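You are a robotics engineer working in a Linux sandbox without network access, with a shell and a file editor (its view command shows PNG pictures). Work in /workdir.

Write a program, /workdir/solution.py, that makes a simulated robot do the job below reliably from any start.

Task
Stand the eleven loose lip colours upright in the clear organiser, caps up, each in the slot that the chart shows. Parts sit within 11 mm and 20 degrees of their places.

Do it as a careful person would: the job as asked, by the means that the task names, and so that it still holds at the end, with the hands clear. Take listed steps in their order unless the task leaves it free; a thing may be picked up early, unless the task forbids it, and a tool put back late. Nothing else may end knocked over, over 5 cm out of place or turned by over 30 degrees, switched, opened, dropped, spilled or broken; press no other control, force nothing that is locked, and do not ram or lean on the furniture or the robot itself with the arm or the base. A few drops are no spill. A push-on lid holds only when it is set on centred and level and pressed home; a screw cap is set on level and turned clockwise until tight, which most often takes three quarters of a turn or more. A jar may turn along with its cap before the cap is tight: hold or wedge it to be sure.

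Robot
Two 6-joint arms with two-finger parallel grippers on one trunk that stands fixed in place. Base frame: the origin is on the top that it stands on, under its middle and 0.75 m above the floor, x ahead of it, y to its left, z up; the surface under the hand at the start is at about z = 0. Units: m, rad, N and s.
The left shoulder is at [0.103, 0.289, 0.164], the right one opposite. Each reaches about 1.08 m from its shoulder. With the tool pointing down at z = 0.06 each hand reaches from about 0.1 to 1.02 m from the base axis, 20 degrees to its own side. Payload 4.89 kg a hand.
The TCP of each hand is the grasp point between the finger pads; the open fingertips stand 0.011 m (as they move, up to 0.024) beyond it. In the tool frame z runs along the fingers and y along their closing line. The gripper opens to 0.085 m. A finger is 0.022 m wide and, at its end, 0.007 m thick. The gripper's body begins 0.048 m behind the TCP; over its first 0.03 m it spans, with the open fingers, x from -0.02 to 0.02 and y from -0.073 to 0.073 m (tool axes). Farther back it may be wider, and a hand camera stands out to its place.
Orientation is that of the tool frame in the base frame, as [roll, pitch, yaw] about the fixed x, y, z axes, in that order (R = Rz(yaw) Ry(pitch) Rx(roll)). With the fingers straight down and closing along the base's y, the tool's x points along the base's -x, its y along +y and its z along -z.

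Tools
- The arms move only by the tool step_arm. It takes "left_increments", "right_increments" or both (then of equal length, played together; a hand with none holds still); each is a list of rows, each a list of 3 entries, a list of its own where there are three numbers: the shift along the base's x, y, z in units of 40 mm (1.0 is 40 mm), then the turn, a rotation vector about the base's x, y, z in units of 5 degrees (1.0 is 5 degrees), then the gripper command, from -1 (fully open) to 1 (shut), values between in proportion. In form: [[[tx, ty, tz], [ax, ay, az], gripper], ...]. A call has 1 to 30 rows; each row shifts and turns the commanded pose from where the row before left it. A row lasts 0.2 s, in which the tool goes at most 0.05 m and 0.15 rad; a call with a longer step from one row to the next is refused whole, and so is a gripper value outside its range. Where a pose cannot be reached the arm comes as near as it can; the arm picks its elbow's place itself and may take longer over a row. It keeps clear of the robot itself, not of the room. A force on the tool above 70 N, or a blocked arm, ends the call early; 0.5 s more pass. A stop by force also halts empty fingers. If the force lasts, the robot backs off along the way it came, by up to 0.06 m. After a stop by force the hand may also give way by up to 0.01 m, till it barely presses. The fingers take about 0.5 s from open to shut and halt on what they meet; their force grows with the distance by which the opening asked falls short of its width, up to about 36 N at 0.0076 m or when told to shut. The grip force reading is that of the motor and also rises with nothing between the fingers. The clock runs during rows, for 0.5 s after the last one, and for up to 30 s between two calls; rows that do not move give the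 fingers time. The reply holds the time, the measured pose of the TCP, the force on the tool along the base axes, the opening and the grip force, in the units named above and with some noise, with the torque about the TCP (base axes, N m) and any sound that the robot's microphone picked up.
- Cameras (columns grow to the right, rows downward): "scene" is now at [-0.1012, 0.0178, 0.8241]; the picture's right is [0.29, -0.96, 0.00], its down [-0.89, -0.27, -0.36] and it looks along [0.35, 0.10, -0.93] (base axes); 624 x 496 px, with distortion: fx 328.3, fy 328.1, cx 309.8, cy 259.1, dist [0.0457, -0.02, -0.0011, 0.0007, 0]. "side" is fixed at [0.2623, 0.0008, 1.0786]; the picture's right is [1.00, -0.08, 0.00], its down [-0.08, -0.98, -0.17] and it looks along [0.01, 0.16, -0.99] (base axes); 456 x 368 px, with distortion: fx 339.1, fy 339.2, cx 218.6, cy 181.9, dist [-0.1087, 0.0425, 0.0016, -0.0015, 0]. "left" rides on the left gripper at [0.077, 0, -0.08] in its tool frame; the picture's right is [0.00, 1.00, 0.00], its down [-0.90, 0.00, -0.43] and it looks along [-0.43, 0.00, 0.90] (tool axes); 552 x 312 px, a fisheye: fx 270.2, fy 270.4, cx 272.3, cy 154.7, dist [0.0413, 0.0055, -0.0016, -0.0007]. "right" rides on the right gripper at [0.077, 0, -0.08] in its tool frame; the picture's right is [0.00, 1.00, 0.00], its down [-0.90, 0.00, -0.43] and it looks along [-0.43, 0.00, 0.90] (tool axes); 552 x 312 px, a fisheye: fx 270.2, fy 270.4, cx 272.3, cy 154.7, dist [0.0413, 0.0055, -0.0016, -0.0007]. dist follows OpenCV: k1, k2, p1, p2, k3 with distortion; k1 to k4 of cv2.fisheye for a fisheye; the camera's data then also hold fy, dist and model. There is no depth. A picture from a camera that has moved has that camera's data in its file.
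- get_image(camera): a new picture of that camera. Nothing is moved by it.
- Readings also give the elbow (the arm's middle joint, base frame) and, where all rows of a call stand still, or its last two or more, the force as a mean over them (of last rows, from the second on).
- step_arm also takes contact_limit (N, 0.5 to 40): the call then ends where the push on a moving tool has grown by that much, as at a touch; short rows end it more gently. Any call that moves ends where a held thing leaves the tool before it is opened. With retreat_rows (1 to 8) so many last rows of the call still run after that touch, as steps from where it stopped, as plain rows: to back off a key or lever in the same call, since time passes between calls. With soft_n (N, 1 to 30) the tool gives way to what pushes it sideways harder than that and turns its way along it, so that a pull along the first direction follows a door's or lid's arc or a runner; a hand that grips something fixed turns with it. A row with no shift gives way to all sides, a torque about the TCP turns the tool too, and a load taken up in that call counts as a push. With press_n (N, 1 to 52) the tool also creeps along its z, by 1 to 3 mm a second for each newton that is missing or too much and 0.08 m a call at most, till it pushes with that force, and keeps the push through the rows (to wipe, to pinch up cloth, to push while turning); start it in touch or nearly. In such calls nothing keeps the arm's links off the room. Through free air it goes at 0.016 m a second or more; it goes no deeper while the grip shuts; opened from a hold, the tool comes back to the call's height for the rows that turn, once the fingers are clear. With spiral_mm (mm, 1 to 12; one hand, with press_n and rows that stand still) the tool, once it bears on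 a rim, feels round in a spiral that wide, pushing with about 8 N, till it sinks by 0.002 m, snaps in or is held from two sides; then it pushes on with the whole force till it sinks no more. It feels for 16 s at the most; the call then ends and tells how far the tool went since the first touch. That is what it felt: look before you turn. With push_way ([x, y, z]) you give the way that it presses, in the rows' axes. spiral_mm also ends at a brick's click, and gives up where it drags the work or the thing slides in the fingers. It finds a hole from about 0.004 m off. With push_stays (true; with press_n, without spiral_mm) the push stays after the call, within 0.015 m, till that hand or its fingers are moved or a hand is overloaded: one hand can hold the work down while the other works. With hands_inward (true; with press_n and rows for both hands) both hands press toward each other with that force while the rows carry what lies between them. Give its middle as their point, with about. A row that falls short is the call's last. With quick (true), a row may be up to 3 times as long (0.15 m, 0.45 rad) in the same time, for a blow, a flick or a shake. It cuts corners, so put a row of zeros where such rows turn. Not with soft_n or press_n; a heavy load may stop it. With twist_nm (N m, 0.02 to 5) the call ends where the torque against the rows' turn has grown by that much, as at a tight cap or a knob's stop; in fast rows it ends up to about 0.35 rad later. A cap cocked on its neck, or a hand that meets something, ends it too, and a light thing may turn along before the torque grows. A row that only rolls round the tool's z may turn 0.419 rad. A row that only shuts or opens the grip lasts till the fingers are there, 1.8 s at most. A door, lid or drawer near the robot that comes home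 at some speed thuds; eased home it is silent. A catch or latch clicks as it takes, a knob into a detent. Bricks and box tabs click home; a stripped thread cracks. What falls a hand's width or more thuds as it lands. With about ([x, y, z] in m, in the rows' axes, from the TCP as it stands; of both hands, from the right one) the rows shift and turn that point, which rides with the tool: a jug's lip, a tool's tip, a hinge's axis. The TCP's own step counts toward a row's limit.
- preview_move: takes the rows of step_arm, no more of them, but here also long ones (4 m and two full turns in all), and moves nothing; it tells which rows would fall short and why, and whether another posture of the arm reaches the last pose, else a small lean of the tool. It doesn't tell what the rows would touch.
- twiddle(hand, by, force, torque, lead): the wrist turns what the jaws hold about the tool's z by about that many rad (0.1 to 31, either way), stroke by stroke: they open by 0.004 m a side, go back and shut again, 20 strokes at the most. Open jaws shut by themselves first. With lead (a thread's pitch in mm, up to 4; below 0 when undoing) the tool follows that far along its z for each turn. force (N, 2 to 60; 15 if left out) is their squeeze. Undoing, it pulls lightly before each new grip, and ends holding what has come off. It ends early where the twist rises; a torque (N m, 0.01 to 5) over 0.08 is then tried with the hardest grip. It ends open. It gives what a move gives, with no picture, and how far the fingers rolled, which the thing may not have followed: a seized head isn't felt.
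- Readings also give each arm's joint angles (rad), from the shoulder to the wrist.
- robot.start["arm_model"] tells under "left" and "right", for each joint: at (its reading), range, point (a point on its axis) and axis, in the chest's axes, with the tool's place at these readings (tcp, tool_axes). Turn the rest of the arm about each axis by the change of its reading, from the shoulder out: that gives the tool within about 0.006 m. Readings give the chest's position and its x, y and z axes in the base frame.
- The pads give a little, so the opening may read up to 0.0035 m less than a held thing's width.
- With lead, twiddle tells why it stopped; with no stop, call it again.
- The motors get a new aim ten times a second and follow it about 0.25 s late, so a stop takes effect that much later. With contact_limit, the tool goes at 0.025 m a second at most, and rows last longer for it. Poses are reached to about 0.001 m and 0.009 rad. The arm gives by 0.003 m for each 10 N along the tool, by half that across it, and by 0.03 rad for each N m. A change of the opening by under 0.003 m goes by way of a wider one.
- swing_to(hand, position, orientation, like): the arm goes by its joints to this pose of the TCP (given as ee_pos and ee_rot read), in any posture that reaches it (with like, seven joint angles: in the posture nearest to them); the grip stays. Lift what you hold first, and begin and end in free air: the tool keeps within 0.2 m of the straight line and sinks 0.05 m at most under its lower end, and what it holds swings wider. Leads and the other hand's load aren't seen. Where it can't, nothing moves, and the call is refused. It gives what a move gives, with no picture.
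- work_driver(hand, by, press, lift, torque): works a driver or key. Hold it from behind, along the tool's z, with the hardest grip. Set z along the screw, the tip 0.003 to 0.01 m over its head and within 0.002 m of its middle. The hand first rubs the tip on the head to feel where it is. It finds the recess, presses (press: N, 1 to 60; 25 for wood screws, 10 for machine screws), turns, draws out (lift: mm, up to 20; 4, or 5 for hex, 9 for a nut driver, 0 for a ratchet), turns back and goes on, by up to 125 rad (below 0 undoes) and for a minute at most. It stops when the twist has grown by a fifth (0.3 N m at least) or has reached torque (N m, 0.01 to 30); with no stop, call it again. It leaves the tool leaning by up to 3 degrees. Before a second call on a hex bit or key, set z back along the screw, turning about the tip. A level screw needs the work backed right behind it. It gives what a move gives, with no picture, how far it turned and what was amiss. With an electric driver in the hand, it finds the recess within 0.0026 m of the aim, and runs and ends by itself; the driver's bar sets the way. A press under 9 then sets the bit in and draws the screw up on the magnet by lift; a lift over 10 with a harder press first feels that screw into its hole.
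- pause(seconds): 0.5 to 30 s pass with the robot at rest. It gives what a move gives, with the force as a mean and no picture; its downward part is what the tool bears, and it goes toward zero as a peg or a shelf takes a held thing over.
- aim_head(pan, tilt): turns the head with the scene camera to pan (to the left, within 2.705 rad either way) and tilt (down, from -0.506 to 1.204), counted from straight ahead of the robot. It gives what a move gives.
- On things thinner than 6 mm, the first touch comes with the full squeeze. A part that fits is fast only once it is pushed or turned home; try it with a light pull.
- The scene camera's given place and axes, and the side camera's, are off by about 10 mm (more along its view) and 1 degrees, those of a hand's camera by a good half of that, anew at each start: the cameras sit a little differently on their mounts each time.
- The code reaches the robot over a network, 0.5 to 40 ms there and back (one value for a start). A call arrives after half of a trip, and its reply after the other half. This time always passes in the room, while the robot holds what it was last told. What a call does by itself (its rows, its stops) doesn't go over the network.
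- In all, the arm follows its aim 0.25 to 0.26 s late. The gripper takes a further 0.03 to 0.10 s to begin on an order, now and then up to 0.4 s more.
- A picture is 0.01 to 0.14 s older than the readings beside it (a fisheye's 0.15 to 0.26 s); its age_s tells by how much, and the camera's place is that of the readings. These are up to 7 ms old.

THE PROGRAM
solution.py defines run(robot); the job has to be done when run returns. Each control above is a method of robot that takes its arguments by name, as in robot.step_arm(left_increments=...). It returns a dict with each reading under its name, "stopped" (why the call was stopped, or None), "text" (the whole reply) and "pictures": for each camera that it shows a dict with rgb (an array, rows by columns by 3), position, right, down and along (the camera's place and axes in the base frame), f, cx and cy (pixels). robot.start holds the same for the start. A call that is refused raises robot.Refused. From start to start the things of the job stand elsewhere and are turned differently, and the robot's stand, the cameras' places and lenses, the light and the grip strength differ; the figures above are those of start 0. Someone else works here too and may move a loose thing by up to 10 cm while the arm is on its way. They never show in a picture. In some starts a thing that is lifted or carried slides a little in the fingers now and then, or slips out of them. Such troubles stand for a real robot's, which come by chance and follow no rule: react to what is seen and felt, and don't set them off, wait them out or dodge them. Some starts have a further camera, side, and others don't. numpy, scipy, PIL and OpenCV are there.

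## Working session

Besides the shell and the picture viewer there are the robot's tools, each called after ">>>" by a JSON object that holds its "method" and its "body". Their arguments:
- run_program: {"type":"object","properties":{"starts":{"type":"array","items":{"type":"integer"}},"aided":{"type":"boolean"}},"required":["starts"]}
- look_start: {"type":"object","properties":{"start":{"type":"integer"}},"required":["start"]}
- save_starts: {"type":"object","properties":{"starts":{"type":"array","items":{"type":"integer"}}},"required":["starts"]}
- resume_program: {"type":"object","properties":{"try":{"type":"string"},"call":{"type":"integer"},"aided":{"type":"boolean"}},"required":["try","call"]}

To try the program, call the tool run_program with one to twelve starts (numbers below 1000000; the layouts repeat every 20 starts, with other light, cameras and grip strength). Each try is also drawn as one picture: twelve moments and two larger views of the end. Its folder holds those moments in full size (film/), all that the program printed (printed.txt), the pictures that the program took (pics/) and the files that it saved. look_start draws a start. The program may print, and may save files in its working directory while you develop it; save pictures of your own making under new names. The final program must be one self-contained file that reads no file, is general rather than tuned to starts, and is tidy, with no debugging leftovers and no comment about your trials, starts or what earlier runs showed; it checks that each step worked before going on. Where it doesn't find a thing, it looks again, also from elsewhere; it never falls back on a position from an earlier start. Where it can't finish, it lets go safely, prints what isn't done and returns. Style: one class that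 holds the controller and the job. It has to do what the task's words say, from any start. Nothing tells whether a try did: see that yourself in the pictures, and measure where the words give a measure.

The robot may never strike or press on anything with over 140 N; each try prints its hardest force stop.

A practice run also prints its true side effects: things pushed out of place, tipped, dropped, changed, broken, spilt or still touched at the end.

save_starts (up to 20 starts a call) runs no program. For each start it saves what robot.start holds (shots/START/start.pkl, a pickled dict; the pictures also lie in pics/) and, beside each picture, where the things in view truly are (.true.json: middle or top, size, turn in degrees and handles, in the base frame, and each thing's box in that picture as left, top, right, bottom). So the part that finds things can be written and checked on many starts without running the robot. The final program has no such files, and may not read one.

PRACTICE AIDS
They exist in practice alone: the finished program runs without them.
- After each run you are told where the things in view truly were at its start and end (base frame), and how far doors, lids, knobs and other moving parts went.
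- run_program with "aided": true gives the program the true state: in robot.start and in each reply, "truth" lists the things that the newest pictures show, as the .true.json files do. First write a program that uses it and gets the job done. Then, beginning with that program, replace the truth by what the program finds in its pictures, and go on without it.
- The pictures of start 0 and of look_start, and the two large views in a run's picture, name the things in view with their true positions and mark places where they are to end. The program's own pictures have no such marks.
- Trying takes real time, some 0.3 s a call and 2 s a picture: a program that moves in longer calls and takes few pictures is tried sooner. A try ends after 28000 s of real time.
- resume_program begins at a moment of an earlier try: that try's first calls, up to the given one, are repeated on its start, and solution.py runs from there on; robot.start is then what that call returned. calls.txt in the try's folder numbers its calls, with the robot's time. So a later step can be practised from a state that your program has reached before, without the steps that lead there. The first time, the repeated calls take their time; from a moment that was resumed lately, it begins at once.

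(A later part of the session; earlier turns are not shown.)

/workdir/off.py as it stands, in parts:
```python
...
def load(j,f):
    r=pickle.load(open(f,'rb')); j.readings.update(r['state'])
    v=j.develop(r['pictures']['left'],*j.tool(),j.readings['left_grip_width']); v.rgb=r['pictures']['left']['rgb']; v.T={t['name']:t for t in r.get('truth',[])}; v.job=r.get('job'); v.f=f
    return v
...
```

```bash
cd /workdir; grep -v '^   preview' runs/020_start1/log.txt | grep -v ' look ' | sed -n 14,200p | cut -c1-210 | sed 's/stopped in row/row/; s/(left hand): the force on the tool changed by as much as was asked.*/touch/; s/array//g'
```

```text
  36   70.2  173     cherry gloss (0, 4) [-0.3  1.  -0.5]
  44  104.8  211 inspect red and white lipstick (([0.297, 0.158, 0.   ]), ([0., 0., 1.])) err foot [ 0.8 -1.8  0. ] top [ 0.8 -1.8 -0. ]
  44  104.8  211 take red and white lipstick 9
  49  112.5  220   took True [0.278, 0.156, 0.075, 9.774, 45.321] w 0.0214
  53  116.6  232   hold before err foot [ 0.7 -0.9 -0.5] top [ 0.6 -0.8 -0.5]
  53  116.6  232   hold after None err foot [ 0.7 -0.9 -0.5] top [ 0.6 -0.8 -0.5]
   stop 62 row 5 touch
  62  127.0  256   lowered [0.283, -0.122, 0.078, -29.713, 45.378] foot off [-0.2 -0.3 -0.1] axis [-0.     0.001  1.   ] F [0.6, 0.5, 0.6]
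  66  131.4  263   placed red and white lipstick err foot [ 1.3 -0.8  0. ] top [ 1.3 -0.8  0. ]
  70  136.6  275 inspect grey gloss (([0.287, 0.083, 0.008]), ([-1.  ,  0.05,  0.  ])) err foot [-0.1 -0.4  0.5] top [-0.   1.2  0.5]
  70  136.6  275 take grey gloss 0
  70  136.6  275   took False [0.253, 0.085, 0.108, -2.612, -0.115] w 0.0292
  70  136.6  276 take grey gloss 61
  76  146.6  288   took True [0.24, 0.085, 0.027, -3.013, 19.939] w 0.0168
   stop 80 row 5 touch
  82  157.6  316   laid [0.335, 0.123, 0.057, -104.885, 20.111]
  87  167.6  332 inspect grey gloss (([0.324, 0.076, 0.008]), ([0.24, 0.97, 0.  ])) err foot [-1.  -0.6  0.5] top [-0.9 -0.7  0.5]
  87  167.6  332 take grey gloss 1
  92  173.2  339   took True [0.348, 0.171, 0.027, 76.237, -44.977] w 0.0167
  96  179.7  356   hold before err foot [-0.6  0.2 -0.8] top [-0.   0.1 -0.8]
  96  179.7  356   hold after None err foot [-0.6  0.2 -0.8] top [-0.   0.1 -0.8]
   stop 105 row 5 touch
 105  190.9  377   lowered [0.306, -0.104, 0.105, -0.492, 45.206] foot off [-0.4  0.1 -1.2] axis [-0.003 -0.001  1.   ] F [-0.2, 1.2, 0.9]
 109  195.1  385   placed grey gloss err foot [-0.  -0.4  0. ] top [-0.  -0.4  0. ]
 113  200.9  398 inspect rose gloss (([0.22 , 0.214, 0.006]), ([-0.96,  0.28,  0.  ])) err foot [ 0.6  0.5 -0.5] top [ 0.7  0.8 -0.5]
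 113  200.9  398 take rose gloss 0
 113  200.9  398   took False [0.22, 0.215, 0.095, -15.504, -19.71] w 0.0255
 113  200.9  399 take rose gloss 23
 118  207.9  408   took True [0.173, 0.227, 0.029, -16.019, -20.111] w 0.0129
   stop 122 row 5 touch
 124  218.4  430   laid [0.335, 0.175, 0.059, -105.229, -20.283]
 128  227.7  447 inspect rose gloss (([0.323, 0.128, 0.006]), ([0.25, 0.97, 0.  ])) err foot [-0.2 -1.4 -0.5] top [-1.1 -1.2 -0.5]
 128  227.7  447 take rose gloss 1
 133  233.3  454   took True [0.346, 0.222, 0.026, 75.607, -44.863] w 0.0132
 137  240.7  473   hold before err foot [-0.3  0.4 -0.8] top [-0.   0.3 -0.8]
 137  240.7  473   hold after None err foot [-0.3  0.4 -0.8] top [-0.   0.3 -0.8]
   stop 145 row 6 touch
 145  250.7  491   lowered [0.31, -0.065, 0.104, -39.969, 45.378] foot off [ 0.  -0.4 -1.2] axis [0.001 0.007 1.   ] F [0.0, -0.4, 1.5]
 149  254.9  499   placed rose gloss err foot [-0.2  0.7  0. ] top [-0.2  0.7  0. ]
 153  260.8  509 inspect mauve gloss (([0.255, 0.127, 0.008]), ([-1.  , -0.08,  0.  ])) err foot [-0.  -0.5 -0.5] top [-0.1  0.3 -0.5]
 153  260.8  509 take mauve gloss 0
 153  260.8  509   took False [0.223, 0.126, 0.108, 4.847, -0.115] w 0.0268
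 153  260.8  511 take mauve gloss 103
 158  268.5  523   took True [0.205, 0.122, 0.026, 4.503, -0.0] w 0.0147
   stop 162 row 3 touch
 164  279.3  544   laid [0.336, 0.125, 0.058, -104.771, 0.229]
 169  289.2  559 inspect mauve gloss (([0.322, 0.075, 0.008]), ([0.25, 0.97, 0.  ])) err foot [-0.9 -1.9 -0.5] top [-1.7 -1.7 -0.5]
 169  289.2  559 take mauve gloss 1
 174  294.8  566   took True [0.347, 0.173, 0.025, 75.378, -44.691] w 0.0152
 178  302.1  581   hold before err foot [ 0.5  0.4 -1.6] top [ 0.5  0.4 -1.6]
 178  302.1  581   hold after None err foot [ 0.5  0.4 -1.6] top [ 0.5  0.4 -1.6]
   stop 184 row 5 touch
 184  311.0  597   lowered [0.31, -0.042, 0.108, -34.984, 45.378] foot off [ 0.4 -0.6 -1.5] axis [-0.001  0.     1.   ] F [0.2, 0.2, 0.1]
 188  315.1  605   placed mauve gloss err foot [-0.4  0.9 -0.5] top [-0.4  0.9 -0.5]
 192  321.7  618 inspect yellow gloss (([0.202, 0.287, 0.011]), ([-0.99, -0.13,  0.  ])) err foot [0.2 0.9 0. ] top [0.1 1.3 0. ]
 192  321.7  618 take yellow gloss 0
 192  321.7  618   took False [0.235, 0.294, 0.078, 7.941, -40.107] w 0.0337
 192  321.7  619 take yellow gloss 4
 197  328.7  627   took True [0.193, 0.285, 0.028, 7.998, -40.222] w 0.0217
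   stop 199 row 19 (left hand): the held thing left the tool; the commanded pose is now the measured one []
 199  334.4  638 TROUBLE the yellow gloss left the fingers
 207  346.2  658 inspect yellow gloss (([0.262, 0.148, 0.011]), ([-0.24,  0.97,  0.  ])) err foot [  7.6 -56.8   0. ] top [-13.6 106.8   0. ]
 207  346.2  658 take yellow gloss 0
 207  346.2  658   took False [0.254, 0.17, 0.111, -75.206, -0.115] w 0.0339
 207  346.2  659 take yellow gloss 59
 212  353.0  667   took True [0.253, 0.189, 0.025, -76.18, 0.115] w 0.0214
   stop 216 row 5 touch
 218  361.9  686   laid [0.336, 0.125, 0.054, -105.0, -0.0]
 223  371.8  698 inspect yellow gloss (([0.323, 0.084, 0.011]), ([0.25, 0.97, 0.  ])) err foot [-4.2 -0.   0. ] top [ 1.1 -1.2  0. ]
 223  371.8  698 take yellow gloss 1
 228  377.5  705   took True [0.345, 0.165, 0.029, 75.263, -44.805] w 0.0216
 232  384.1  719   hold before err foot [-0.2  2.6 -0.6] top [ 0.1 -0.1 -0.5]
 232  384.1  719   hold after None err foot [-0.2  2.6 -0.6] top [ 0.1 -0.1 -0.5]
   stop 240 row 5 touch
 240  393.8  741   lowered [0.28, -0.05, 0.087, -5.191, 45.378] foot off [-0.4  0.1 -0.5] axis [-0.003  0.     1.   ] F [0.2, -0.7, 0.6]
 244  397.9  751   placed yellow gloss err foot [0.8 1.7 0. ] top [0.8 1.7 0. ]
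 248  403.0  761 inspect pale pink gloss (([ 0.262, -0.116,  0.009]), ([-1.  ,  0.05,  0.  ])) err foot [-0.4 -0.9  0. ] top [-0.3  0.7  0. ]
 248  403.0  761 take pale pink gloss 0
 248  403.0  761   took False [0.237, -0.116, 0.109, -3.414, -0.172] w 0.0305
 248  403.0  762 take pale pink gloss 44
 254  411.2  772   took True [0.222, -0.114, 0.026, -2.899, -0.229] w 0.0176
 256  416.1  785 TROUBLE the pale pink gloss left the fingers
   stop 258 row 1 (left hand): the held thing left the tool; the commanded pose is now the measured one []
 267  429.1  813    no route [0.124, 0.067, 0.117, -40.0, 45.0]
 278  447.9  841 inspect black lipstick (([0.169, 0.029, 0.   ]), ([0., 0., 1.])) err foot [-0.4  0.7  0. ] top [-0.4  0.7 -0. ]
 278  447.9  841 take black lipstick 11
 286  462.6  860   took True [0.151, 0.034, 0.071, -20.03, 44.633] w 0.0196
 290  465.7  870   hold before err foot [-1.5 -0.1  0.6] top [-1.7 -0.4  0.6]
 290  465.7  870   hold after None err foot [-1.5 -0.1  0.6] top [-1.7 -0.4  0.6]
   stop 294 row 6 touch
   stop 301 row 6 touch
   stop 308 row 5 touch
   stop 315 row 6 touch
   stop 321 row 6 touch
   stop 328 row 5 touch
   stop 333 row 5 touch
 334  513.0  977   lowered [0.283, 0.005, 0.104, -19.973, 44.863] foot off [ 2.6 -1.4 29.7] axis [-0.002  0.005  1.   ] F [0.1, -0.1, -0.1]
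 334  513.0  977 TROUBLE the black lipstick does not go into its slot
 334  513.0  977 Traceback (most recent call last):
  File "solution.py", line 1185, in put_away
    try: super().put_away(tube)
         ~~~~~~~~~~~~~~~~^^^^^^
  File "solution.py", line 1075, in put_away
    return self.insert()
           ~~~~~~~~~~~^^
  File "solution.py", line 1035, in insert
    self.lower_into_slot()
    ~~~~~~~~~~~~~~~~~~~~^^
  File "solution.py", line 1164, in lower_into_slot
    try: super().lower_into_slot()
         ~~~~~~~~~~~~~~~~~~~~~~~^^
  File "solution.py", line 1024, in lower_into_slot
    raise RuntimeError(f"the {self.held.tube.name} does not go into its slot")
RuntimeError: the black lipstick does not go into its slot

During handling of the above exception, another exception occurred:

Traceback (most recent call last):
  File "solution.py", line 1192, in run
    try: j.run()
         ~~~~~^^
  File "solution.py", line 1096, in run
    self.put_away(tube)
    ~~~~~~~~~~~~~^^^^^^
  File "solution.py", line 1188, in put_away
    if s.troubles>6 or s.held: raise ValueError('giving up')
                               ^^^^^^^^^^^^^^^^^^^^^^^^^^^^^
ValueError: giving up

 334  513.0  977 end; previews 53
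```

View /workdir/runs/020_start1/film.png

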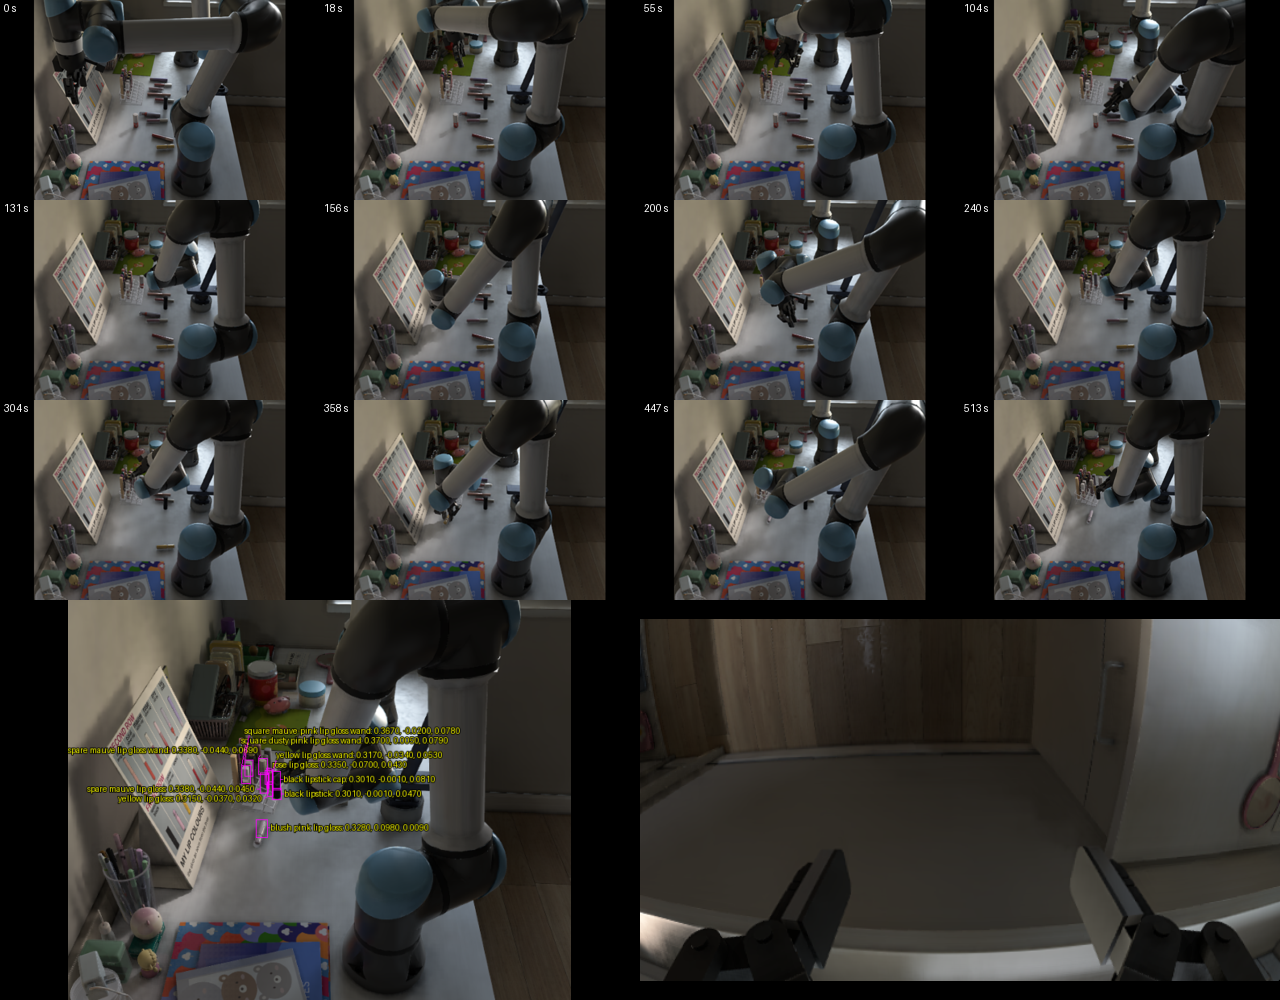

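```bash
cd /workdir && cat > trk.py <<'EOF'
import pickle,glob,sys
last={}
for f in sorted(glob.glob(sys.argv[1]+'/*.pkl')):
    r=pickle.load(open(f,'rb'))
    for t in r.get('truth',[]):
        if any(k in t['name'] for k in sys.argv[2:]) and not t['name'].endswith(('wand','cap')):
            c=t['centre']+[t['yaw'],t['tilt']]
            if t['name'] not in last or max(abs(a-b) for a,b in zip(c[:3],last[t['name']]))>.0015: print(f.split('/')[-1],r['state']['clock'],t['name'],c); last[t['name']]=c
EOF
python trk.py runs/020_start1 square teal plum rosette organ; grep -n "" runs/020_start1/log.txt | sed -n '/ 254  411/,/ 286  462/p' | cut -c1-220;  sed -n 254,262p runs/020_start1/calls.txt
```

```text
014_grey_close_views.pkl 136.6 square dusty pink lip gloss [0.351, -0.001, 0.054, -90.0, 0]
027_yellow_search.pkl 340.3 beige square lip gloss [0.376, 0.0, 0.074, -90.0, 0]
126: 254  411.2  772   took True [0.222, -0.114, 0.026, -2.899, -0.229] w 0.0176
127: 256  416.1  785 TROUBLE the pale pink gloss left the fingers
128:   stop 258 stopped in row 1 (left hand): the held thing left the tool; the commanded pose is now the measured one []
129: 262  421.7  795 look 33 close_views [0.122, 0.042, 0.117, -39.683, 44.977]
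130: 266  429.1  806 look 34 close_views [0.16, -0.055, 0.116, 79.732, 45.436]
131:   preview left hand would fall short: row 12, 13, 14, 15, 16, 17 (row 12: the arm would meet the robot's body; short by 0.006 m and 0.052 rad; no clear posture 
132: 267  429.1  813    no route [0.124, 0.067, 0.117, -40.0, 45.0]
133: 271  434.5  819 look 35 close_views [0.157, -0.029, 0.117, 79.847, 44.92]
134:   preview left hand would fall short: row 20, 21, 22, 23, 24, 25, 26, 27, 29 (row 20: the arm would meet the robot's body; short by 0.005 m and 0.14 rad; anothe
135:   preview left hand would fall short: row 15, 16, 17, 18, 19, 20, 21, 22, 23 (row 15: the arm would meet the robot's body; short by 0.003 m and 0.122 rad; anoth
136: 278  447.9  839 look 36 close_views [0.205, 0.077, 0.115, -124.71, 44.92]
137: 278  447.9  841 inspect black lipstick (array([0.169, 0.029, 0.   ]), array([0., 0., 1.])) err foot [-0.4  0.7  0. ] top [-0.4  0.7 -0. ]
138: 278  447.9  841 take black lipstick 11
139:   preview left hand would fall short: row 11, 12, 13, 14, 15, 16, 17, 18, 19, 20, 21, 22, 23 (row 11: the arm would meet the robot's body; short by 0.016 m and 
140:   preview left hand would fall short: row 12, 13, 14, 15, 16, 17, 18, 19, 20, 21, 22, 23, 24, 25, 26, 27, 28, 29 (row 12: the arm would meet the robot's body; s
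141: 286  462.6  860   took True [0.151, 0.034, 0.071, -20.03, 44.633] w 0.0196
254 411.2 s step_arm
255 412.2 s preview_move
256 416.1 s step_arm
257 416.2 s preview_move
258 416.9 s step_arm
259 417.1 s preview_move
260 420.6 s step_arm
261 421.7 s pause
262 421.7 s get_image
```

```bash
cd /workdir && cat > lg.sh <<'EOF'
#!/bin/bash
grep -v '^   preview' runs/$1/log.txt | grep -v ' look \|hold before\| take \|took False' | cut -c1-210 | sed 's/stopped in row/row/; s/(left hand): the force on the tool changed by as much as was asked.*/touch/; s/array//g; s/  */ /g; s/, /,/g'
EOF
chmod +x lg.sh; ./lg.sh 020_start12 | grep -v 'laid\|touch\|took' | sed -n '3p;15,200p' | head -90; ./lg.sh 020_start16 | grep -v 'laid\|touch\|took' | sed -n '3p;15,200p' | head -90
```

```text
 36 69.0 173 order ['red','pale','black','coral','mauve','yellow','rose','grey','lilac','nude','cherry']
 44 104.3 211 inspect red and white lipstick (([0.315,0.201,0. ]),([0.,0.,1.])) err foot [-0.3 0.2 0. ] top [-0.3 0.2 -0. ]
 53 117.3 234 hold after None err foot [ 0.4 0.8 -0.5] top [ 0.4 0.7 -0.5]
 69 134.6 265 lowered [0.332,-0.173,0.077,-20.087,45.092] foot off [ 0.2 1.2 -0.1] axis [-0.002 -0. 1. ] F [0.5,-0.5,0.4]
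 73 138.7 273 placed red and white lipstick err foot [ 0.5 -0. 0. ] top [ 0.5 -0. 0. ]
 77 143.7 282 inspect pale pink gloss (([ 0.275,-0.148,0.009]),([-1.,-0.,0.])) err foot [0.4 0.4 0. ] top [0.4 0.4 0. ]
 94 175.6 335 inspect pale pink gloss (([0.386,0.03 ,0.009]),([-0.,1.,0.])) err foot [ 0.7 -2.3 0. ] top [ 0.7 -2.3 0. ]
 103 188.5 362 hold after None err foot [ 0.3 -1.4 -1.8] top [ 0.5 -1.3 -1.8]
 112 199.0 388 lowered [0.331,-0.068,0.083,-20.087,45.206] foot off [-0.3 0.7 -1.6] axis [-0.008 0. 1. ] F [-0.1,0.3,0.0]
 116 203.2 398 placed pale pink gloss err foot [ 1. -2.4 -0. ] top [ 1. -2.4 0. ]
 124 210.4 414 inspect black lipstick (([ 0.282,-0.023,0. ]),([0.,0.,1.])) err foot [1. 0.9 0. ] top [ 1. 0.9 -0. ]
 133 223.0 436 hold after None err foot [ 0.8 -0.9 -0.7] top [ 0.4 -0.6 -0.7]
 142 233.1 455 lowered [0.346,-0.031,0.074,-79.904,44.404] foot off [-0.1 0.4 -0.3] axis [ 0.005 -0.001 1. ] F [0.1,0.5,0.8]
 146 237.2 463 placed black lipstick err foot [ 1.9 -1.2 -0. ] top [ 1.9 -1.2 0. ]
 150 243.3 476 inspect coral gloss (([ 0.274,-0.212,0.007]),([-1. ,0.08,0. ])) err foot [-0.1 -0.1 0. ] top [-0. 1.1 0. ]
 166 271.4 528 inspect coral gloss (([0.384,0.024,0.007]),([0.01,1. ,0. ])) err foot [-1.8 -0.7 0. ] top [-1.3 -0.7 0. ]
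 175 284.5 552 hold after None err foot [-0.1 0.4 -0.4] top [-0.2 0.5 -0.4]
 189 301.9 585 lowered [0.358,-0.075,0.106,-0.034,44.977] foot off [ 2. -0.1 -0.6] axis [-0. -0. 1.] F [0.0,0.2,-0.2]
 193 305.9 594 placed coral gloss err foot [-2.1 0.7 0.5] top [-2.1 0.7 0.5]
 197 310.4 603 inspect mauve gloss (([0.291,0.072,0.008]),([-1. ,0.03,0. ])) err foot [ 0.4 1.2 -0.5] top [ 0.4 1.2 -0.5]
 214 339.5 648 inspect mauve gloss (([0.385,0.023,0.008]),([-0.01,1. ,0. ])) err foot [-0.6 -1.2 -0.5] top [-2.1 -1.2 -0.5]
 223 351.0 669 hold after None err foot [-0. -0.1 -0.9] top [-0.3 0.2 -0.9]
 231 360.3 689 lowered [0.359,-0.112,0.113,34.469,45.436] foot off [-0.3 0.1 3.6] axis [-0.003 -0.007 1. ] F [0.9,-0.1,0.8]
 235 364.6 697 placed mauve gloss err foot [-1. -0.4 -0.5] top [-1. -0.4 -0.5]
 239 370.3 707 inspect yellow gloss (([0.251,0.233,0.011]),([-0.97,-0.25,0. ])) err foot [0.8 1.9 0. ] top [1.1 0.8 0. ]
 254 397.0 756 inspect yellow gloss (([0.384,0.085,0.011]),([-0.01,1. ,0. ])) err foot [-1.6 -0.5 0. ] top [-2.1 -0.5 0. ]
 263 408.4 777 hold after None err foot [-0.4 0.2 0.1] top [0. 0.5 0.1]
 276 423.0 808 lowered [0.335,-0.115,0.088,45.183,45.092] foot off [-0.9 -0.6 -0.2] axis [-0.005 0.001 1. ] F [0.5,0.7,1.6]
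 280 427.2 817 placed yellow gloss err foot [-3.4 -4.7 -0.2] top [1.1 4.3 0.4]
 284 432.9 829 inspect rose gloss (([0.276,0.147,0.006]),([-0.98,0.19,0. ])) err foot [-0.6 -1.3 -0.5] top [ 0.1 2.1 -0.5]
 300 460.1 874 inspect rose gloss (([0.385,0.026,0.006]),([0.01,1. ,0. ])) err foot [-1.2 -0.6 -0.5] top [-0.7 -0.6 -0.5]
 309 471.5 898 hold after None err foot [ 0.1 0.7 -0.3] top [-0.2 1.1 -0.3]
 315 480.1 916 lowered [0.359,-0.141,0.104,34.583,45.206] foot off [-0.4 -0.9 -0.9] axis [ 0.007 -0.006 1. ] F [-0.4,0.0,0.6]
 319 484.1 924 placed rose gloss err foot [0.1 1.4 0. ] top [0.1 1.4 0. ]
 323 489.5 938 inspect grey gloss None missing; true [0.307 0.02 0.008] [-0.98 0.17 -0. ]
 323 489.5 938 TROUBLE the grey gloss is not where it was
 359 542.2 1046 inspect lilac gloss (([ 0.274,-0.244,0.009]),([-0.98,-0.2 ,0. ])) err foot [0.6 0.3 1. ] top [0.4 1.3 1. ]
 375 571.6 1096 inspect lilac gloss (([0.385,0.03 ,0.009]),([0.01,1. ,0. ])) err foot [-1. -0.4 1. ] top [-0.1 -0.4 1. ]
 385 585.9 1125 hold after None err foot [-0.4 -0. -0.6] top [-1.1 0. -0.6]
 392 595.4 1147 lowered [0.358,-0.181,0.104,5.191,44.691] foot off [ 0.3 0.5 -0.7] axis [0.001 0.004 1. ] F [0.2,0.6,1.0]
 396 599.6 1156 placed lilac gloss err foot [-1.7 0.1 0. ] top [-1.7 0.1 0. ]
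 400 604.2 1166 inspect nude gloss (([ 0.311,-0.111,0.006]),([-1.,0.,0.])) err foot [ 0. 0.5 -0.5] top [ 0. 0.5 -0.5]
 417 632.1 1215 inspect nude gloss (([0.387,0.014,0.006]),([0.01,1. ,0. ])) err foot [-1.2 -0.8 -0.5] top [-0.2 -0.8 -0.5]
 426 644.7 1238 hold after None err foot [ 0.1 0.3 -0.4] top [-0.5 1.1 -0.4]
 439 661.0 1276 lowered [0.358,-0.044,0.128,-15.103,44.576] foot off [ 1.5 -0.1 -0.4] axis [ 0.002 -0. 1. ] F [-1.0,-0.1,0.5]
 443 665.0 1284 placed nude gloss err foot [-2.2 -0.1 0. ] top [-2.2 -0.1 0. ]
 447 669.8 1294 inspect cherry gloss (([ 0.291,-0.068,0.008]),([-1. ,-0.08,0. ])) err foot [-0.4 -0.3 -0.5] top [-0.5 0.4 -0.5]
 463 696.4 1341 inspect cherry gloss (([0.386,0.024,0.008]),([0.01,1. ,0. ])) err foot [-1.7 -0.9 -0.5] top [-1.2 -0.9 -0.5]
 472 708.5 1362 hold after None err foot [-0.3 0.3 -0.5] top [ 0.3 0.8 -0.5]
 481 719.0 1388 lowered [0.332,-0.146,0.102,-25.588,45.092] foot off [-0.5 0. -0.9] axis [-0.003 -0.003 1. ] F [-0.8,0.4,0.3]
 485 723.2 1397 placed cherry gloss err foot [ 1.4 -0.9 -0.5] top [ 1.4 -0.9 -0.5]
 489 727.9 1405 inspect grey gloss (([0.307,0.02 ,0.008]),([-0.98,0.19,0. ])) err foot [0.1 0.2 0.5] top [0.5 2. 0.5]
 505 753.8 1447 inspect grey gloss (([0.386,0.026,0.008]),([0.01,1. ,0. ])) err foot [-0.8 -0.3 0.5] top [ 0.3 -0.3 0.5]
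 510 758.7 1454 TROUBLE there is no way to the slot of the grey gloss
 510 758.7 1454 Traceback (most recent call last):
 File "solution.py",line 1185,in put_away
 try: super().put_away(tube)
 ~~~~~~~~~~~~~~~~^^^^^^
 File "solution.py",line 1075,in put_away
 return self.insert()
 ~~~~~~~~~~~^^
 File "solution.py",line 1032,in insert
 raise RuntimeError(f"there is no way to the slot of the {tube.name}")
RuntimeError: there is no way to the slot of the grey gloss

During handling of the above exception,another exception occurred:

Traceback (most recent call last):
 File "solution.py",line 1192,in run
 try: j.run()
 ~~~~~^^
 File "solution.py",line 1096,in run
 self.put_away(tube)
 ~~~~~~~~~~~~~^^^^^^
 File "solution.py",line 1188,in put_away
 if s.troubles>6 or s.held: raise ValueError('giving up')
 ^^^^^^^^^^^^^^^^^^^^^^^^^^^^^
ValueError: giving up

 510 758.7 1454 end; previews 76
 36 70.3 174 order ['red','yellow','pale','black','lilac','grey','rose','mauve','coral','nude','cherry']
 44 105.1 211 inspect red and white lipstick (([0.363,0.251,0. ]),([0.,0.,1.])) err foot [0.1 0.3 0. ] top [ 0.1 0.3 -0. ]
 53 117.9 234 hold after None err foot [ 0.1 0.3 -0.6] top [ 0.2 0.1 -0.6]
 62 128.2 251 lowered [0.332,-0.174,0.077,-20.03,45.034] foot off [-0.1 -0.2 -0.2] axis [ 0. -0.003 1. ] F [0.0,-0.4,1.0]
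 66 132.3 259 placed red and white lipstick err foot [0.9 0.6 0. ] top [0.9 0.6 0. ]
 70 138.3 270 inspect yellow gloss (([0.272,0.211,0.011]),([-1. ,-0.01,0. ])) err foot [1.1 1.9 0. ] top [ 1.1 -0.3 0. ]
 87 169.1 323 inspect yellow gloss (([0.349,0.035,0.011]),([0.24,0.97,0. ])) err foot [-1.7 -1. 0. ] top [-2.1 -0.9 0. ]
 96 182.8 349 hold after None err foot [0.8 1.2 0.2] top [0.1 1.1 0.2]
 105 192.9 370 lowered [0.333,-0.095,0.087,-19.515,44.92] foot off [ 0.9 -0.1 -0.2] axis [0.001 0.009 1. ] F [-0.2,-0.1,0.7]
 109 197.0 380 placed yellow gloss err foot [-1. 1.1 0. ] top [-1. 1.1 0. ]
 113 201.8 391 inspect pale pink gloss (([ 0.305,-0.184,0.009]),([-0.99,0.16,0. ])) err foot [-0.2 0.5 0. ] top [-0.1 1.1 0. ]
 129 230.0 442 inspect pale pink gloss (([0.355,0.034,0.009]),([0.24,0.97,0. ])) err foot [ 1.6 -1. 0. ] top [ 0.1 -0.6 0. ]
 stop 137 row 8 (left hand): the held thing left the tool; the commanded pose is now the measured one []
 137 239.5 454 TROUBLE the pale pink gloss left the fingers
 145 252.5 480 inspect pale pink gloss (([0.346,0.038,0.009]),([0.44,0.9 ,0. ])) err foot [-0.9 0.5 0. ] top [ 0.4 -0.1 0. ]
 161 278.1 520 inspect pale pink gloss (([0.351,0.035,0.009]),([0.24,0.97,0. ])) err foot [ 0.9 -2.2 0. ] top [-0.8 -1.8 0. ]
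 170 291.6 545 hold after None err foot [-0.1 -0.7 -1.6] top [-0.6 -0.5 -1.6]
 179 302.2 564 lowered [0.342,-0.059,0.083,-65.294,44.805] foot off [ 0.4 0.3 -0.9] axis [0.003 0.004 1. ] F [-0.2,-0.2,1.2]
 183 306.4 571 placed pale pink gloss err foot [-1.3 -0.7 -0. ] top [-1.3 -0.7 0. ]
 187 311.1 580 inspect black lipstick (([ 0.286,-0.03 ,0.01 ]),([-0.08,1. ,0. ])) err foot [-0.5 1.2 -0.5] top [-0.2 1.2 -0.5]
 194 320.5 595 TROUBLE the black lipstick left the fingers
 stop 196 row 1 (left hand): the held thing left the tool; the commanded pose is now the measured one []
 200 328.9 610 inspect lilac gloss (([ 0.309,-0.256,0.009]),([-1. ,-0.08,0. ])) err foot [0.7 1.2 1. ] top [0.8 0.4 1. ]
 215 355.7 656 inspect lilac gloss (([0.347,0.029,0.009]),([0.04,1. ,0. ])) err foot [11.1 -3.3 1. ] top [-17.9 2.4 1. ]
 225 370.9 685 hold after None err foot [-0.3 -0.1 0.4] top [-0.3 -0.1 0.4]
 233 381.2 704 lowered [0.358,-0.182,0.104,4.675,45.321] foot off [-0.1 0.1 -0.2] axis [-0. -0. 1.] F [-0.5,1.1,-0.4]
 237 386.0 712 placed lilac gloss err foot [-1.2 0.9 0. ] top [-1.2 0.9 0. ]
 241 390.7 721 inspect grey gloss (([0.257,0.023,0.008]),([-1. ,-0.1,0. ])) err foot [-0.7 0.1 0.5] top [-0.8 0.7 0.5]
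 256 417.8 766 inspect grey gloss (([ 0.303,-0.014,0.008]),([0.26,0.97,0. ])) err foot [-0.5 -0.4 0.5] top [-0.8 -0.4 0.5]
 265 430.2 787 hold after None err foot [-0.5 0.9 -0.3] top [-0.4 1. -0.3]
 272 439.8 804 lowered [0.363,-0.144,0.105,-40.198,45.206] foot off [ 1.2 -1.4 -0.9] axis [0.001 0.001 1. ] F [0.4,-0.5,0.2]
 276 443.9 812 placed grey gloss err foot [-0.5 2.1 0. ] top [-0.5 2.1 0. ]
 280 449.4 824 inspect rose gloss (([0.28 ,0.171,0.006]),([-1. ,0.03,0. ])) err foot [-0.2 -0.9 -0.5] top [-0.2 1.6 -0.5]
 295 476.1 869 inspect rose gloss (([ 0.304,-0.011,0.006]),([0.25,0.97,0. ])) err foot [ 0. -1.3 -0.5] top [-0.5 -1.1 -0.5]
 304 489.0 895 hold after None err foot [-0.6 -0.6 -0.5] top [-0.3 -0.3 -0.5]
 313 499.7 919 lowered [0.359,-0.116,0.103,-40.313,44.977] foot off [-0.4 -0.6 -1.3] axis [-0.001 -0.004 1. ] F [0.4,0.5,1.1]
 317 503.8 928 placed rose gloss err foot [ 0.2 -0.7 0. ] top [ 0.2 -0.7 0. ]
 321 509.3 941 inspect mauve gloss (([0.278,0.09 ,0.008]),([-0.97,-0.23,0. ])) err foot [-0.3 -0.2 -0.5] top [-0.2 -0.4 -0.5]
 336 535.4 983 inspect mauve gloss (([0.302,0.026,0.008]),([0.27,0.96,0. ])) err foot [-1. -1.6 -0.5] top [-0.3 -1.8 -0.5]
 345 547.7 1008 hold after None err foot [-0.3 0.9 -1.8] top [-0.3 0.9 -1.8]
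 351 557.1 1025 lowered [0.357,-0.096,0.108,-19.916,45.264] foot off [ 0.3 -0.4 -1.2] axis [ 0.001 -0.001 1. ] F [-0.7,0.4,0.5]
 355 561.4 1033 placed mauve gloss err foot [-0.1 1.4 -0.5] top [-0.1 1.4 -0.5]
 359 566.2 1045 inspect coral gloss (([ 0.313,-0.226,0.007]),([-0.99,0.12,0. ])) err foot [-1.1 -2. 0. ] top [-0.8 1.1 0. ]
 374 592.4 1094 inspect coral gloss (([0.301,0.027,0.007]),([0.3 ,0.95,0. ])) err foot [-2.1 0.1 0. ] top [ 1.8 -1. 0. ]
 383 604.9 1116 hold after None err foot [-0. 0.8 -0.3] top [ 0.6 0.6 -0.3]
 392 616.2 1140 lowered [0.358,-0.066,0.106,-30.114,45.092] foot off [ 0.1 -0.1 0.1] axis [-0.002 -0.003 1. ] F [0.2,0.0,0.6]
 396 620.6 1148 placed coral gloss err foot [0.6 0.6 0.5] top [0.6 0.6 0.5]
 400 625.2 1157 inspect nude gloss (([ 0.299,-0.128,0.006]),([-0.99,0.11,0. ])) err foot [-0.3 0.4 -0.5] top [-0.3 0.9 -0.5]
 stop 407 row 9 (left hand): the held thing left the tool; the commanded pose is now the measured one []
 407 634.9 1172 TROUBLE the nude gloss left the fingers
 415 643.3 1189 inspect nude gloss (([ 0.304,-0.12 ,0.006]),([-0.96,0.26,0. ])) err foot [-0.6 0.5 -0.5] top [-0.4 1.1 -0.5]
 431 669.2 1233 inspect nude gloss (([0.301,0.017,0.006]),([0.25,0.97,0. ])) err foot [ 0. -0.7 -0.5] top [-1.1 -0.4 -0.5]
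 440 681.3 1255 hold after None err foot [-0. -0. -0.9] top [ 0. 0.3 -0.9]
 449 692.2 1276 lowered [0.356,-0.044,0.126,-14.988,45.206] foot off [ 0.1 0.1 -1. ] axis [0.001 0.004 1. ] F [0.8,0.3,1.5]
 453 696.2 1284 placed nude gloss err foot [ 0.3 -0.3 0. ] top [ 0.3 -0.3 0. ]
 457 701.1 1294 inspect cherry gloss (([ 0.308,-0.071,0.008]),([-1. ,0.09,0. ])) err foot [ 0.2 -0.7 -0.5] top [ 0.3 0. -0.5]
 472 726.7 1336 inspect cherry gloss (([0.301,0.025,0.008]),([0.27,0.96,0. ])) err foot [-0.9 -0.8 -0.5] top [-0.1 -1. -0.5]
 481 738.5 1358 hold after None err foot [ 0.2 0.5 -1.2] top [ 0.2 0.6 -1.2]
 487 746.8 1373 lowered [0.332,-0.148,0.104,-20.03,44.805] foot off [ 0.1 -0.2 -1. ] axis [0. 0.001 1. ] F [0.3,0.1,1.2]
 491 750.9 1381 placed cherry gloss err foot [-0.4 0.8 -0.5] top [-0.4 0.8 -0.5]
 495 757.1 1395 inspect black lipstick (([0.389,0.024,0.01 ]),([0.07,1. ,0. ])) err foot [ -3. -27.2 -0.5] top [ 5.1 110.5 -0.5]
 512 782.3 1433 inspect black lipstick (([0.353,0.04 ,0.01 ]),([0.25,0.97,0. ])) err foot [ -7.2 -26.8 -0.5] top [ 27.9 106.6 -0.5]
 521 795.1 1458 hold after None err foot [-0.3 -0.8 -0.1] top [-0.2 -0.7 -0.1]
 528 803.8 1482 lowered [0.336,-0.036,0.072,-50.282,45.206] foot off [ 0.2 -0.3 -0.1] axis [-0.003 0. 1. ] F [-0.2,-0.6,0.3]
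 532 807.8 1489 placed black lipstick err foot [-0.6 -0.6 -0. ] top [-0.6 -0.6 0. ]
 532 807.8 1489 end; previews 85
```

```bash
cd /workdir && python trk.py runs/020_start1 'red and' grey rose mauve yellow blush | tail -32; python trk.py runs/020_start16 black blush nude; grep ' look ' runs/020_start1/log.txt | tail -10;  grep ' look ' runs/020_start16/log.txt | sed -n 14,32p
```

```text
001_x_take_stock.pkl 16.1 spare mauve lip gloss [0.219, 0.124, 0.008, -85.0, 90]
001_x_take_stock.pkl 16.1 rose lip gloss [0.186, 0.223, 0.007, -106.0, 90]
001_x_take_stock.pkl 16.1 grey lip gloss [0.265, 0.084, 0.008, -92.0, 90]
001_x_take_stock.pkl 16.1 blush pink lip gloss [0.232, -0.114, 0.009, -92.0, 90]
001_x_take_stock.pkl 16.1 yellow lip gloss [0.173, 0.282, 0.011, -82.0, 90]
001_x_take_stock.pkl 16.1 red and white lipstick [0.296, 0.16, 0.015, -29.0, 0]
012_red_insert.pkl 116.6 red and white lipstick [0.26, -0.131, 0.05, -68.0, 1]
013_red_insert.pkl 131.4 red and white lipstick [0.298, -0.13, 0.018, -69.0, 0]
015_grey_close_views.pkl 167.6 grey lip gloss [0.33, 0.098, 0.008, 166.0, 90]
015_grey_close_views.pkl 167.6 grey-capped pen [0.51, 0.328, 0.064, -59.0, 5]
016_grey_insert.pkl 179.7 grey lip gloss [0.284, -0.102, 0.069, 92.0, 0]
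017_grey_insert.pkl 195.1 grey lip gloss [0.325, -0.104, 0.03, 91.0, 0]
019_rose_close_views.pkl 227.7 rose lip gloss [0.332, 0.163, 0.007, 165.0, 90]
020_rose_insert.pkl 240.7 rose lip gloss [0.286, -0.079, 0.082, 61.0, 1]
021_rose_insert.pkl 254.9 rose lip gloss [0.325, -0.079, 0.043, 60.0, 0]
023_mauve_close_views.pkl 289.2 spare mauve lip gloss [0.332, 0.112, 0.008, 165.0, 90]
024_mauve_insert.pkl 302.1 spare mauve lip gloss [0.285, -0.054, 0.085, 57.0, 0]
025_mauve_insert.pkl 315.1 spare mauve lip gloss [0.325, -0.053, 0.045, 57.0, 0]
027_yellow_search.pkl 340.3 yellow lip gloss [0.255, 0.176, 0.011, 1.0, 90]
029_yellow_close_views.pkl 371.8 yellow lip gloss [0.333, 0.112, 0.011, 169.0, 90]
030_yellow_insert.pkl 384.1 yellow lip gloss [0.26, -0.054, 0.063, -3.0, 2]
031_yellow_insert.pkl 397.9 grey lip gloss [0.325, -0.106, 0.03, 92.0, 0]
031_yellow_insert.pkl 397.9 yellow lip gloss [0.298, -0.054, 0.032, -3.0, 0]
033_black_close_views.pkl 421.7 spare mauve lip gloss [0.338, -0.044, 0.045, 50.0, 0]
033_black_close_views.pkl 421.7 rose lip gloss [0.335, -0.07, 0.043, 53.0, 0]
033_black_close_views.pkl 421.7 grey lip gloss [0.332, -0.095, 0.03, 84.0, 0]
033_black_close_views.pkl 421.7 blush pink lip gloss [0.328, 0.098, 0.009, 176.0, 90]
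033_black_close_views.pkl 421.7 yellow lip gloss [0.315, -0.037, 0.032, -13.0, 11]
033_black_close_views.pkl 421.7 red and white lipstick [0.302, -0.117, 0.018, -76.0, 0]
001_x_take_stock.pkl 16.8 slim nude lip gloss [0.258, -0.124, 0.007, -96.0, 90]
001_x_take_stock.pkl 16.8 black lipstick [0.285, -0.027, 0.014, 107.0, 0]
001_x_take_stock.pkl 16.8 blush pink lip gloss [0.276, -0.18, 0.009, -99.0, 90]
019_pale_close_views.pkl 230.0 black lipstick [0.285, -0.017, 0.01, -175.0, 90]
019_pale_close_views.pkl 230.0 blush pink lip gloss [0.361, 0.064, 0.009, 165.0, 90]
022_pale_close_views.pkl 278.1 blush pink lip gloss [0.358, 0.066, 0.009, 165.0, 90]
023_pale_insert.pkl 291.6 blush pink lip gloss [0.308, -0.076, 0.068, 37.0, 1]
024_pale_insert.pkl 306.4 blush pink lip gloss [0.35, -0.075, 0.033, 37.0, 0]
026_lilac_close_views.pkl 328.9 black lipstick [0.371, 0.038, 0.01, 86.0, 90]
027_lilac_close_views.pkl 355.7 black lipstick [0.391, 0.037, 0.01, -3.0, 90]
047_nude_search.pkl 638.9 slim nude lip gloss [0.264, -0.11, 0.007, -105.0, 90]
049_nude_close_views.pkl 669.2 slim nude lip gloss [0.312, 0.058, 0.007, 165.0, 90]
050_nude_insert.pkl 681.3 slim nude lip gloss [0.335, -0.05, 0.09, 76.0, 0]
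051_nude_insert.pkl 696.2 slim nude lip gloss [0.374, -0.049, 0.05, 76.0, 0]
057_black_close_views.pkl 782.3 black lipstick [0.357, 0.053, 0.01, -15.0, 90]
058_black_insert.pkl 795.1 black lipstick [0.31, -0.05, 0.048, -117.0, 1]
059_black_insert.pkl 807.8 black lipstick [0.349, -0.049, 0.017, -117.0, 0]
 207  346.2  657 look 28 close_views [0.254, 0.17, 0.111, -75.206, -0.115]
 223  371.8  698 look 29 close_views [0.357, 0.203, 0.071, 74.69, -45.034]
 232  384.1  719 look 30 insert [0.242, -0.051, 0.118, -4.618, 44.977]
 244  397.9  751 look 31 insert [0.245, -0.047, 0.122, -5.191, 45.436]
 248  403.0  760 look 32 close_views [0.237, -0.116, 0.109, -3.414, -0.172]
 262  421.7  795 look 33 close_views [0.122, 0.042, 0.117, -39.683, 44.977]
 266  429.1  806 look 34 close_views [0.16, -0.055, 0.116, 79.732, 45.436]
 271  434.5  819 look 35 close_views [0.157, -0.029, 0.117, 79.847, 44.92]
 278  447.9  839 look 36 close_views [0.205, 0.077, 0.115, -124.71, 44.92]
 290  465.7  870 look 37 insert [0.24, 0.006, 0.104, -20.03, 44.691]
  70  138.3  269 look 14 close_views [0.278, 0.212, 0.099, 0.091, -19.996]
  87  169.1  322 look 15 close_views [0.383, 0.155, 0.069, 75.091, -44.977]
  96  182.8  349 look 16 insert [0.291, -0.096, 0.117, -20.202, 45.206]
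 109  197.0  380 look 17 insert [0.3, -0.083, 0.123, -20.03, 44.691]
 113  201.8  390 look 18 close_views [0.282, -0.182, 0.109, -8.686, 0.115]
 129  230.0  441 look 19 close_views [0.382, 0.154, 0.069, 74.805, -45.206]
 141  243.8  463 look 20 search [0.403, 0.104, 0.173, 0.206, -15.011]
 145  252.5  479 look 21 close_views [0.356, 0.06, 0.109, -117.318, -0.0]
 161  278.1  519 look 22 close_views [0.382, 0.155, 0.069, 75.492, -45.034]
 170  291.6  545 look 23 insert [0.3, -0.06, 0.117, -65.179, 44.92]
 183  306.4  571 look 24 insert [0.327, -0.026, 0.118, -65.294, 44.805]
 187  311.1  579 look 25 close_views [0.28, 0.023, 0.11, -84.431, 20.111]
 200  328.9  609 look 26 close_views [0.309, -0.259, 0.097, 3.701, -20.225]
 215  355.7  655 look 27 close_views [0.36, 0.159, 0.069, 90.218, -45.321]
 225  370.9  685 look 28 insert [0.359, -0.222, 0.143, 5.191, 45.321]
 237  386.0  712 look 29 insert [0.322, -0.184, 0.138, 4.675, 45.321]
 241  390.7  720 look 30 close_views [0.224, 0.019, 0.11, 7.368, -0.172]
 256  417.8  765 look 31 close_views [0.337, 0.113, 0.069, 74.404, -45.321]
 265  430.2  787 look 32 insert [0.321, -0.142, 0.145, -40.198, 45.206]
```

```bash
cd /workdir && grep -v '^   preview' runs/020_start12/log.txt | cut -c1-170 | sed 's/stopped in row/row/; s/(left hand): the force on the tool changed by as much as was asked.*/touch/; s/array//g' | sed -n '/ 171 /,/ 193 /p;/ 223 /,/ 235 /p;/ 263 /,/ 280 /p;/ 319 /,/ 359 /p;/ 426 /,/ 443 /p' | grep -v 'hold before'; grep organiser runs/020_start*/log.txt | grep -v look
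```

```text
 171  276.9  536   took True [0.386, 0.123, 0.026, 89.931, -45.034] w 0.0144
 175  284.5  552 look 24 insert [0.356, -0.074, 0.219, -0.091, 45.034]
 175  284.5  552   hold after None err foot [-0.1  0.4 -0.4] top [-0.2  0.5 -0.4]
   stop 180 row 7 touch
   stop 189 row 4 touch
 189  301.9  585   lowered [0.358, -0.075, 0.106, -0.034, 44.977] foot off [ 2.  -0.1 -0.6] axis [-0. -0.  1.] F [0.0, 0.2, -0.2]
 193  305.9  594 look 25 insert [0.322, -0.075, 0.141, -0.091, 45.092]
 223  351.0  669 look 28 insert [0.321, -0.111, 0.148, 35.385, 45.092]
 223  351.0  669   hold after None err foot [-0.  -0.1 -0.9] top [-0.3  0.2 -0.9]
   stop 231 row 6 touch
 231  360.3  689   lowered [0.359, -0.112, 0.113, 34.469, 45.436] foot off [-0.3  0.1  3.6] axis [-0.003 -0.007  1.   ] F [0.9, -0.1, 0.8]
 235  364.6  697 look 29 insert [0.33, -0.133, 0.149, 34.469, 45.436]
 263  408.4  777 look 32 insert [0.296, -0.116, 0.119, 44.897, 44.576]
 263  408.4  777   hold after None err foot [-0.4  0.2  0.1] top [0.  0.5 0.1]
   stop 268 row 5 touch
   stop 276 row 4 touch
 276  423.0  808   lowered [0.335, -0.115, 0.088, 45.183, 45.092] foot off [-0.9 -0.6 -0.2] axis [-0.005  0.001  1.   ] F [0.5, 0.7, 1.6]
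 280  427.2  817 look 33 insert [0.311, -0.137, 0.122, 45.183, 45.092]
 319  484.1  924 look 37 insert [0.33, -0.161, 0.138, 34.583, 45.206]
 319  484.1  924   placed rose gloss err foot [0.1 1.4 0. ] top [0.1 1.4 0. ]
 323  489.5  937 look 38 close_views [0.275, 0.027, 0.11, -9.602, -0.0]
 323  489.5  938 inspect grey gloss None missing; true [0.307 0.02  0.008] [-0.98  0.17 -0.  ]
 323  489.5  938 TROUBLE the grey gloss is not where it was
 327  492.9  944 look 39 search [0.283, -0.057, 0.171, -0.492, -15.126]
 331  496.5  953 look 40 search [0.406, 0.106, 0.173, 0.206, -14.782]
 335  500.6  961 look 41 search [0.279, 0.167, 0.172, 0.091, -15.183]
 339  506.1  971 look 42 search [0.352, -0.116, 0.172, 0.091, -15.183]
 343  511.8  981 look 43 search [0.154, 0.024, 0.17, 0.206, -14.782]
 347  517.1  994 look 44 search [0.152, -0.215, 0.171, -0.492, -15.126]
 351  522.7 1005 look 45 search [0.284, -0.272, 0.175, 0.091, -14.668]
 355  529.8 1019 look 46 search [0.401, -0.315, 0.172, 0.091, -15.069]
 359  542.2 1045 look 47 close_views [0.244, -0.253, 0.109, 10.691, -0.172]
 426  644.7 1238 look 53 insert [0.356, -0.004, 0.166, -14.53, 45.092]
 426  644.7 1238   hold after None err foot [ 0.1  0.3 -0.4] top [-0.5  1.1 -0.4]
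   stop 430 row 6 touch
   stop 439 row 5 touch
 439  661.0 1276   lowered [0.358, -0.044, 0.128, -15.103, 44.576] foot off [ 1.5 -0.1 -0.4] axis [ 0.002 -0.     1.   ] F [-1.0, -0.1, 0.5]
 443  665.0 1284 look 54 insert [0.324, -0.035, 0.163, -15.103, 44.576]
runs/020_start1/log.txt:  28   51.0   97 organiser 1.00 [ 0.2859 -0.0655  0.3819  0.    ] [-3.4  1.7 -7.7] [-0.58 -0.33 -0.12]
runs/020_start12/log.txt:  28   49.6   97 organiser 1.00 [ 0.3362 -0.1147  0.2444  0.    ] [-3.6 -2.3  0.6] [-0.27  0.21  0.17]
runs/020_start16/log.txt:  28   51.1   99 organiser 1.00 [ 0.3362 -0.1151  0.6431  0.    ] [ -1.9   4.4 -10.6] [-0.01  0.13  0.23]
```

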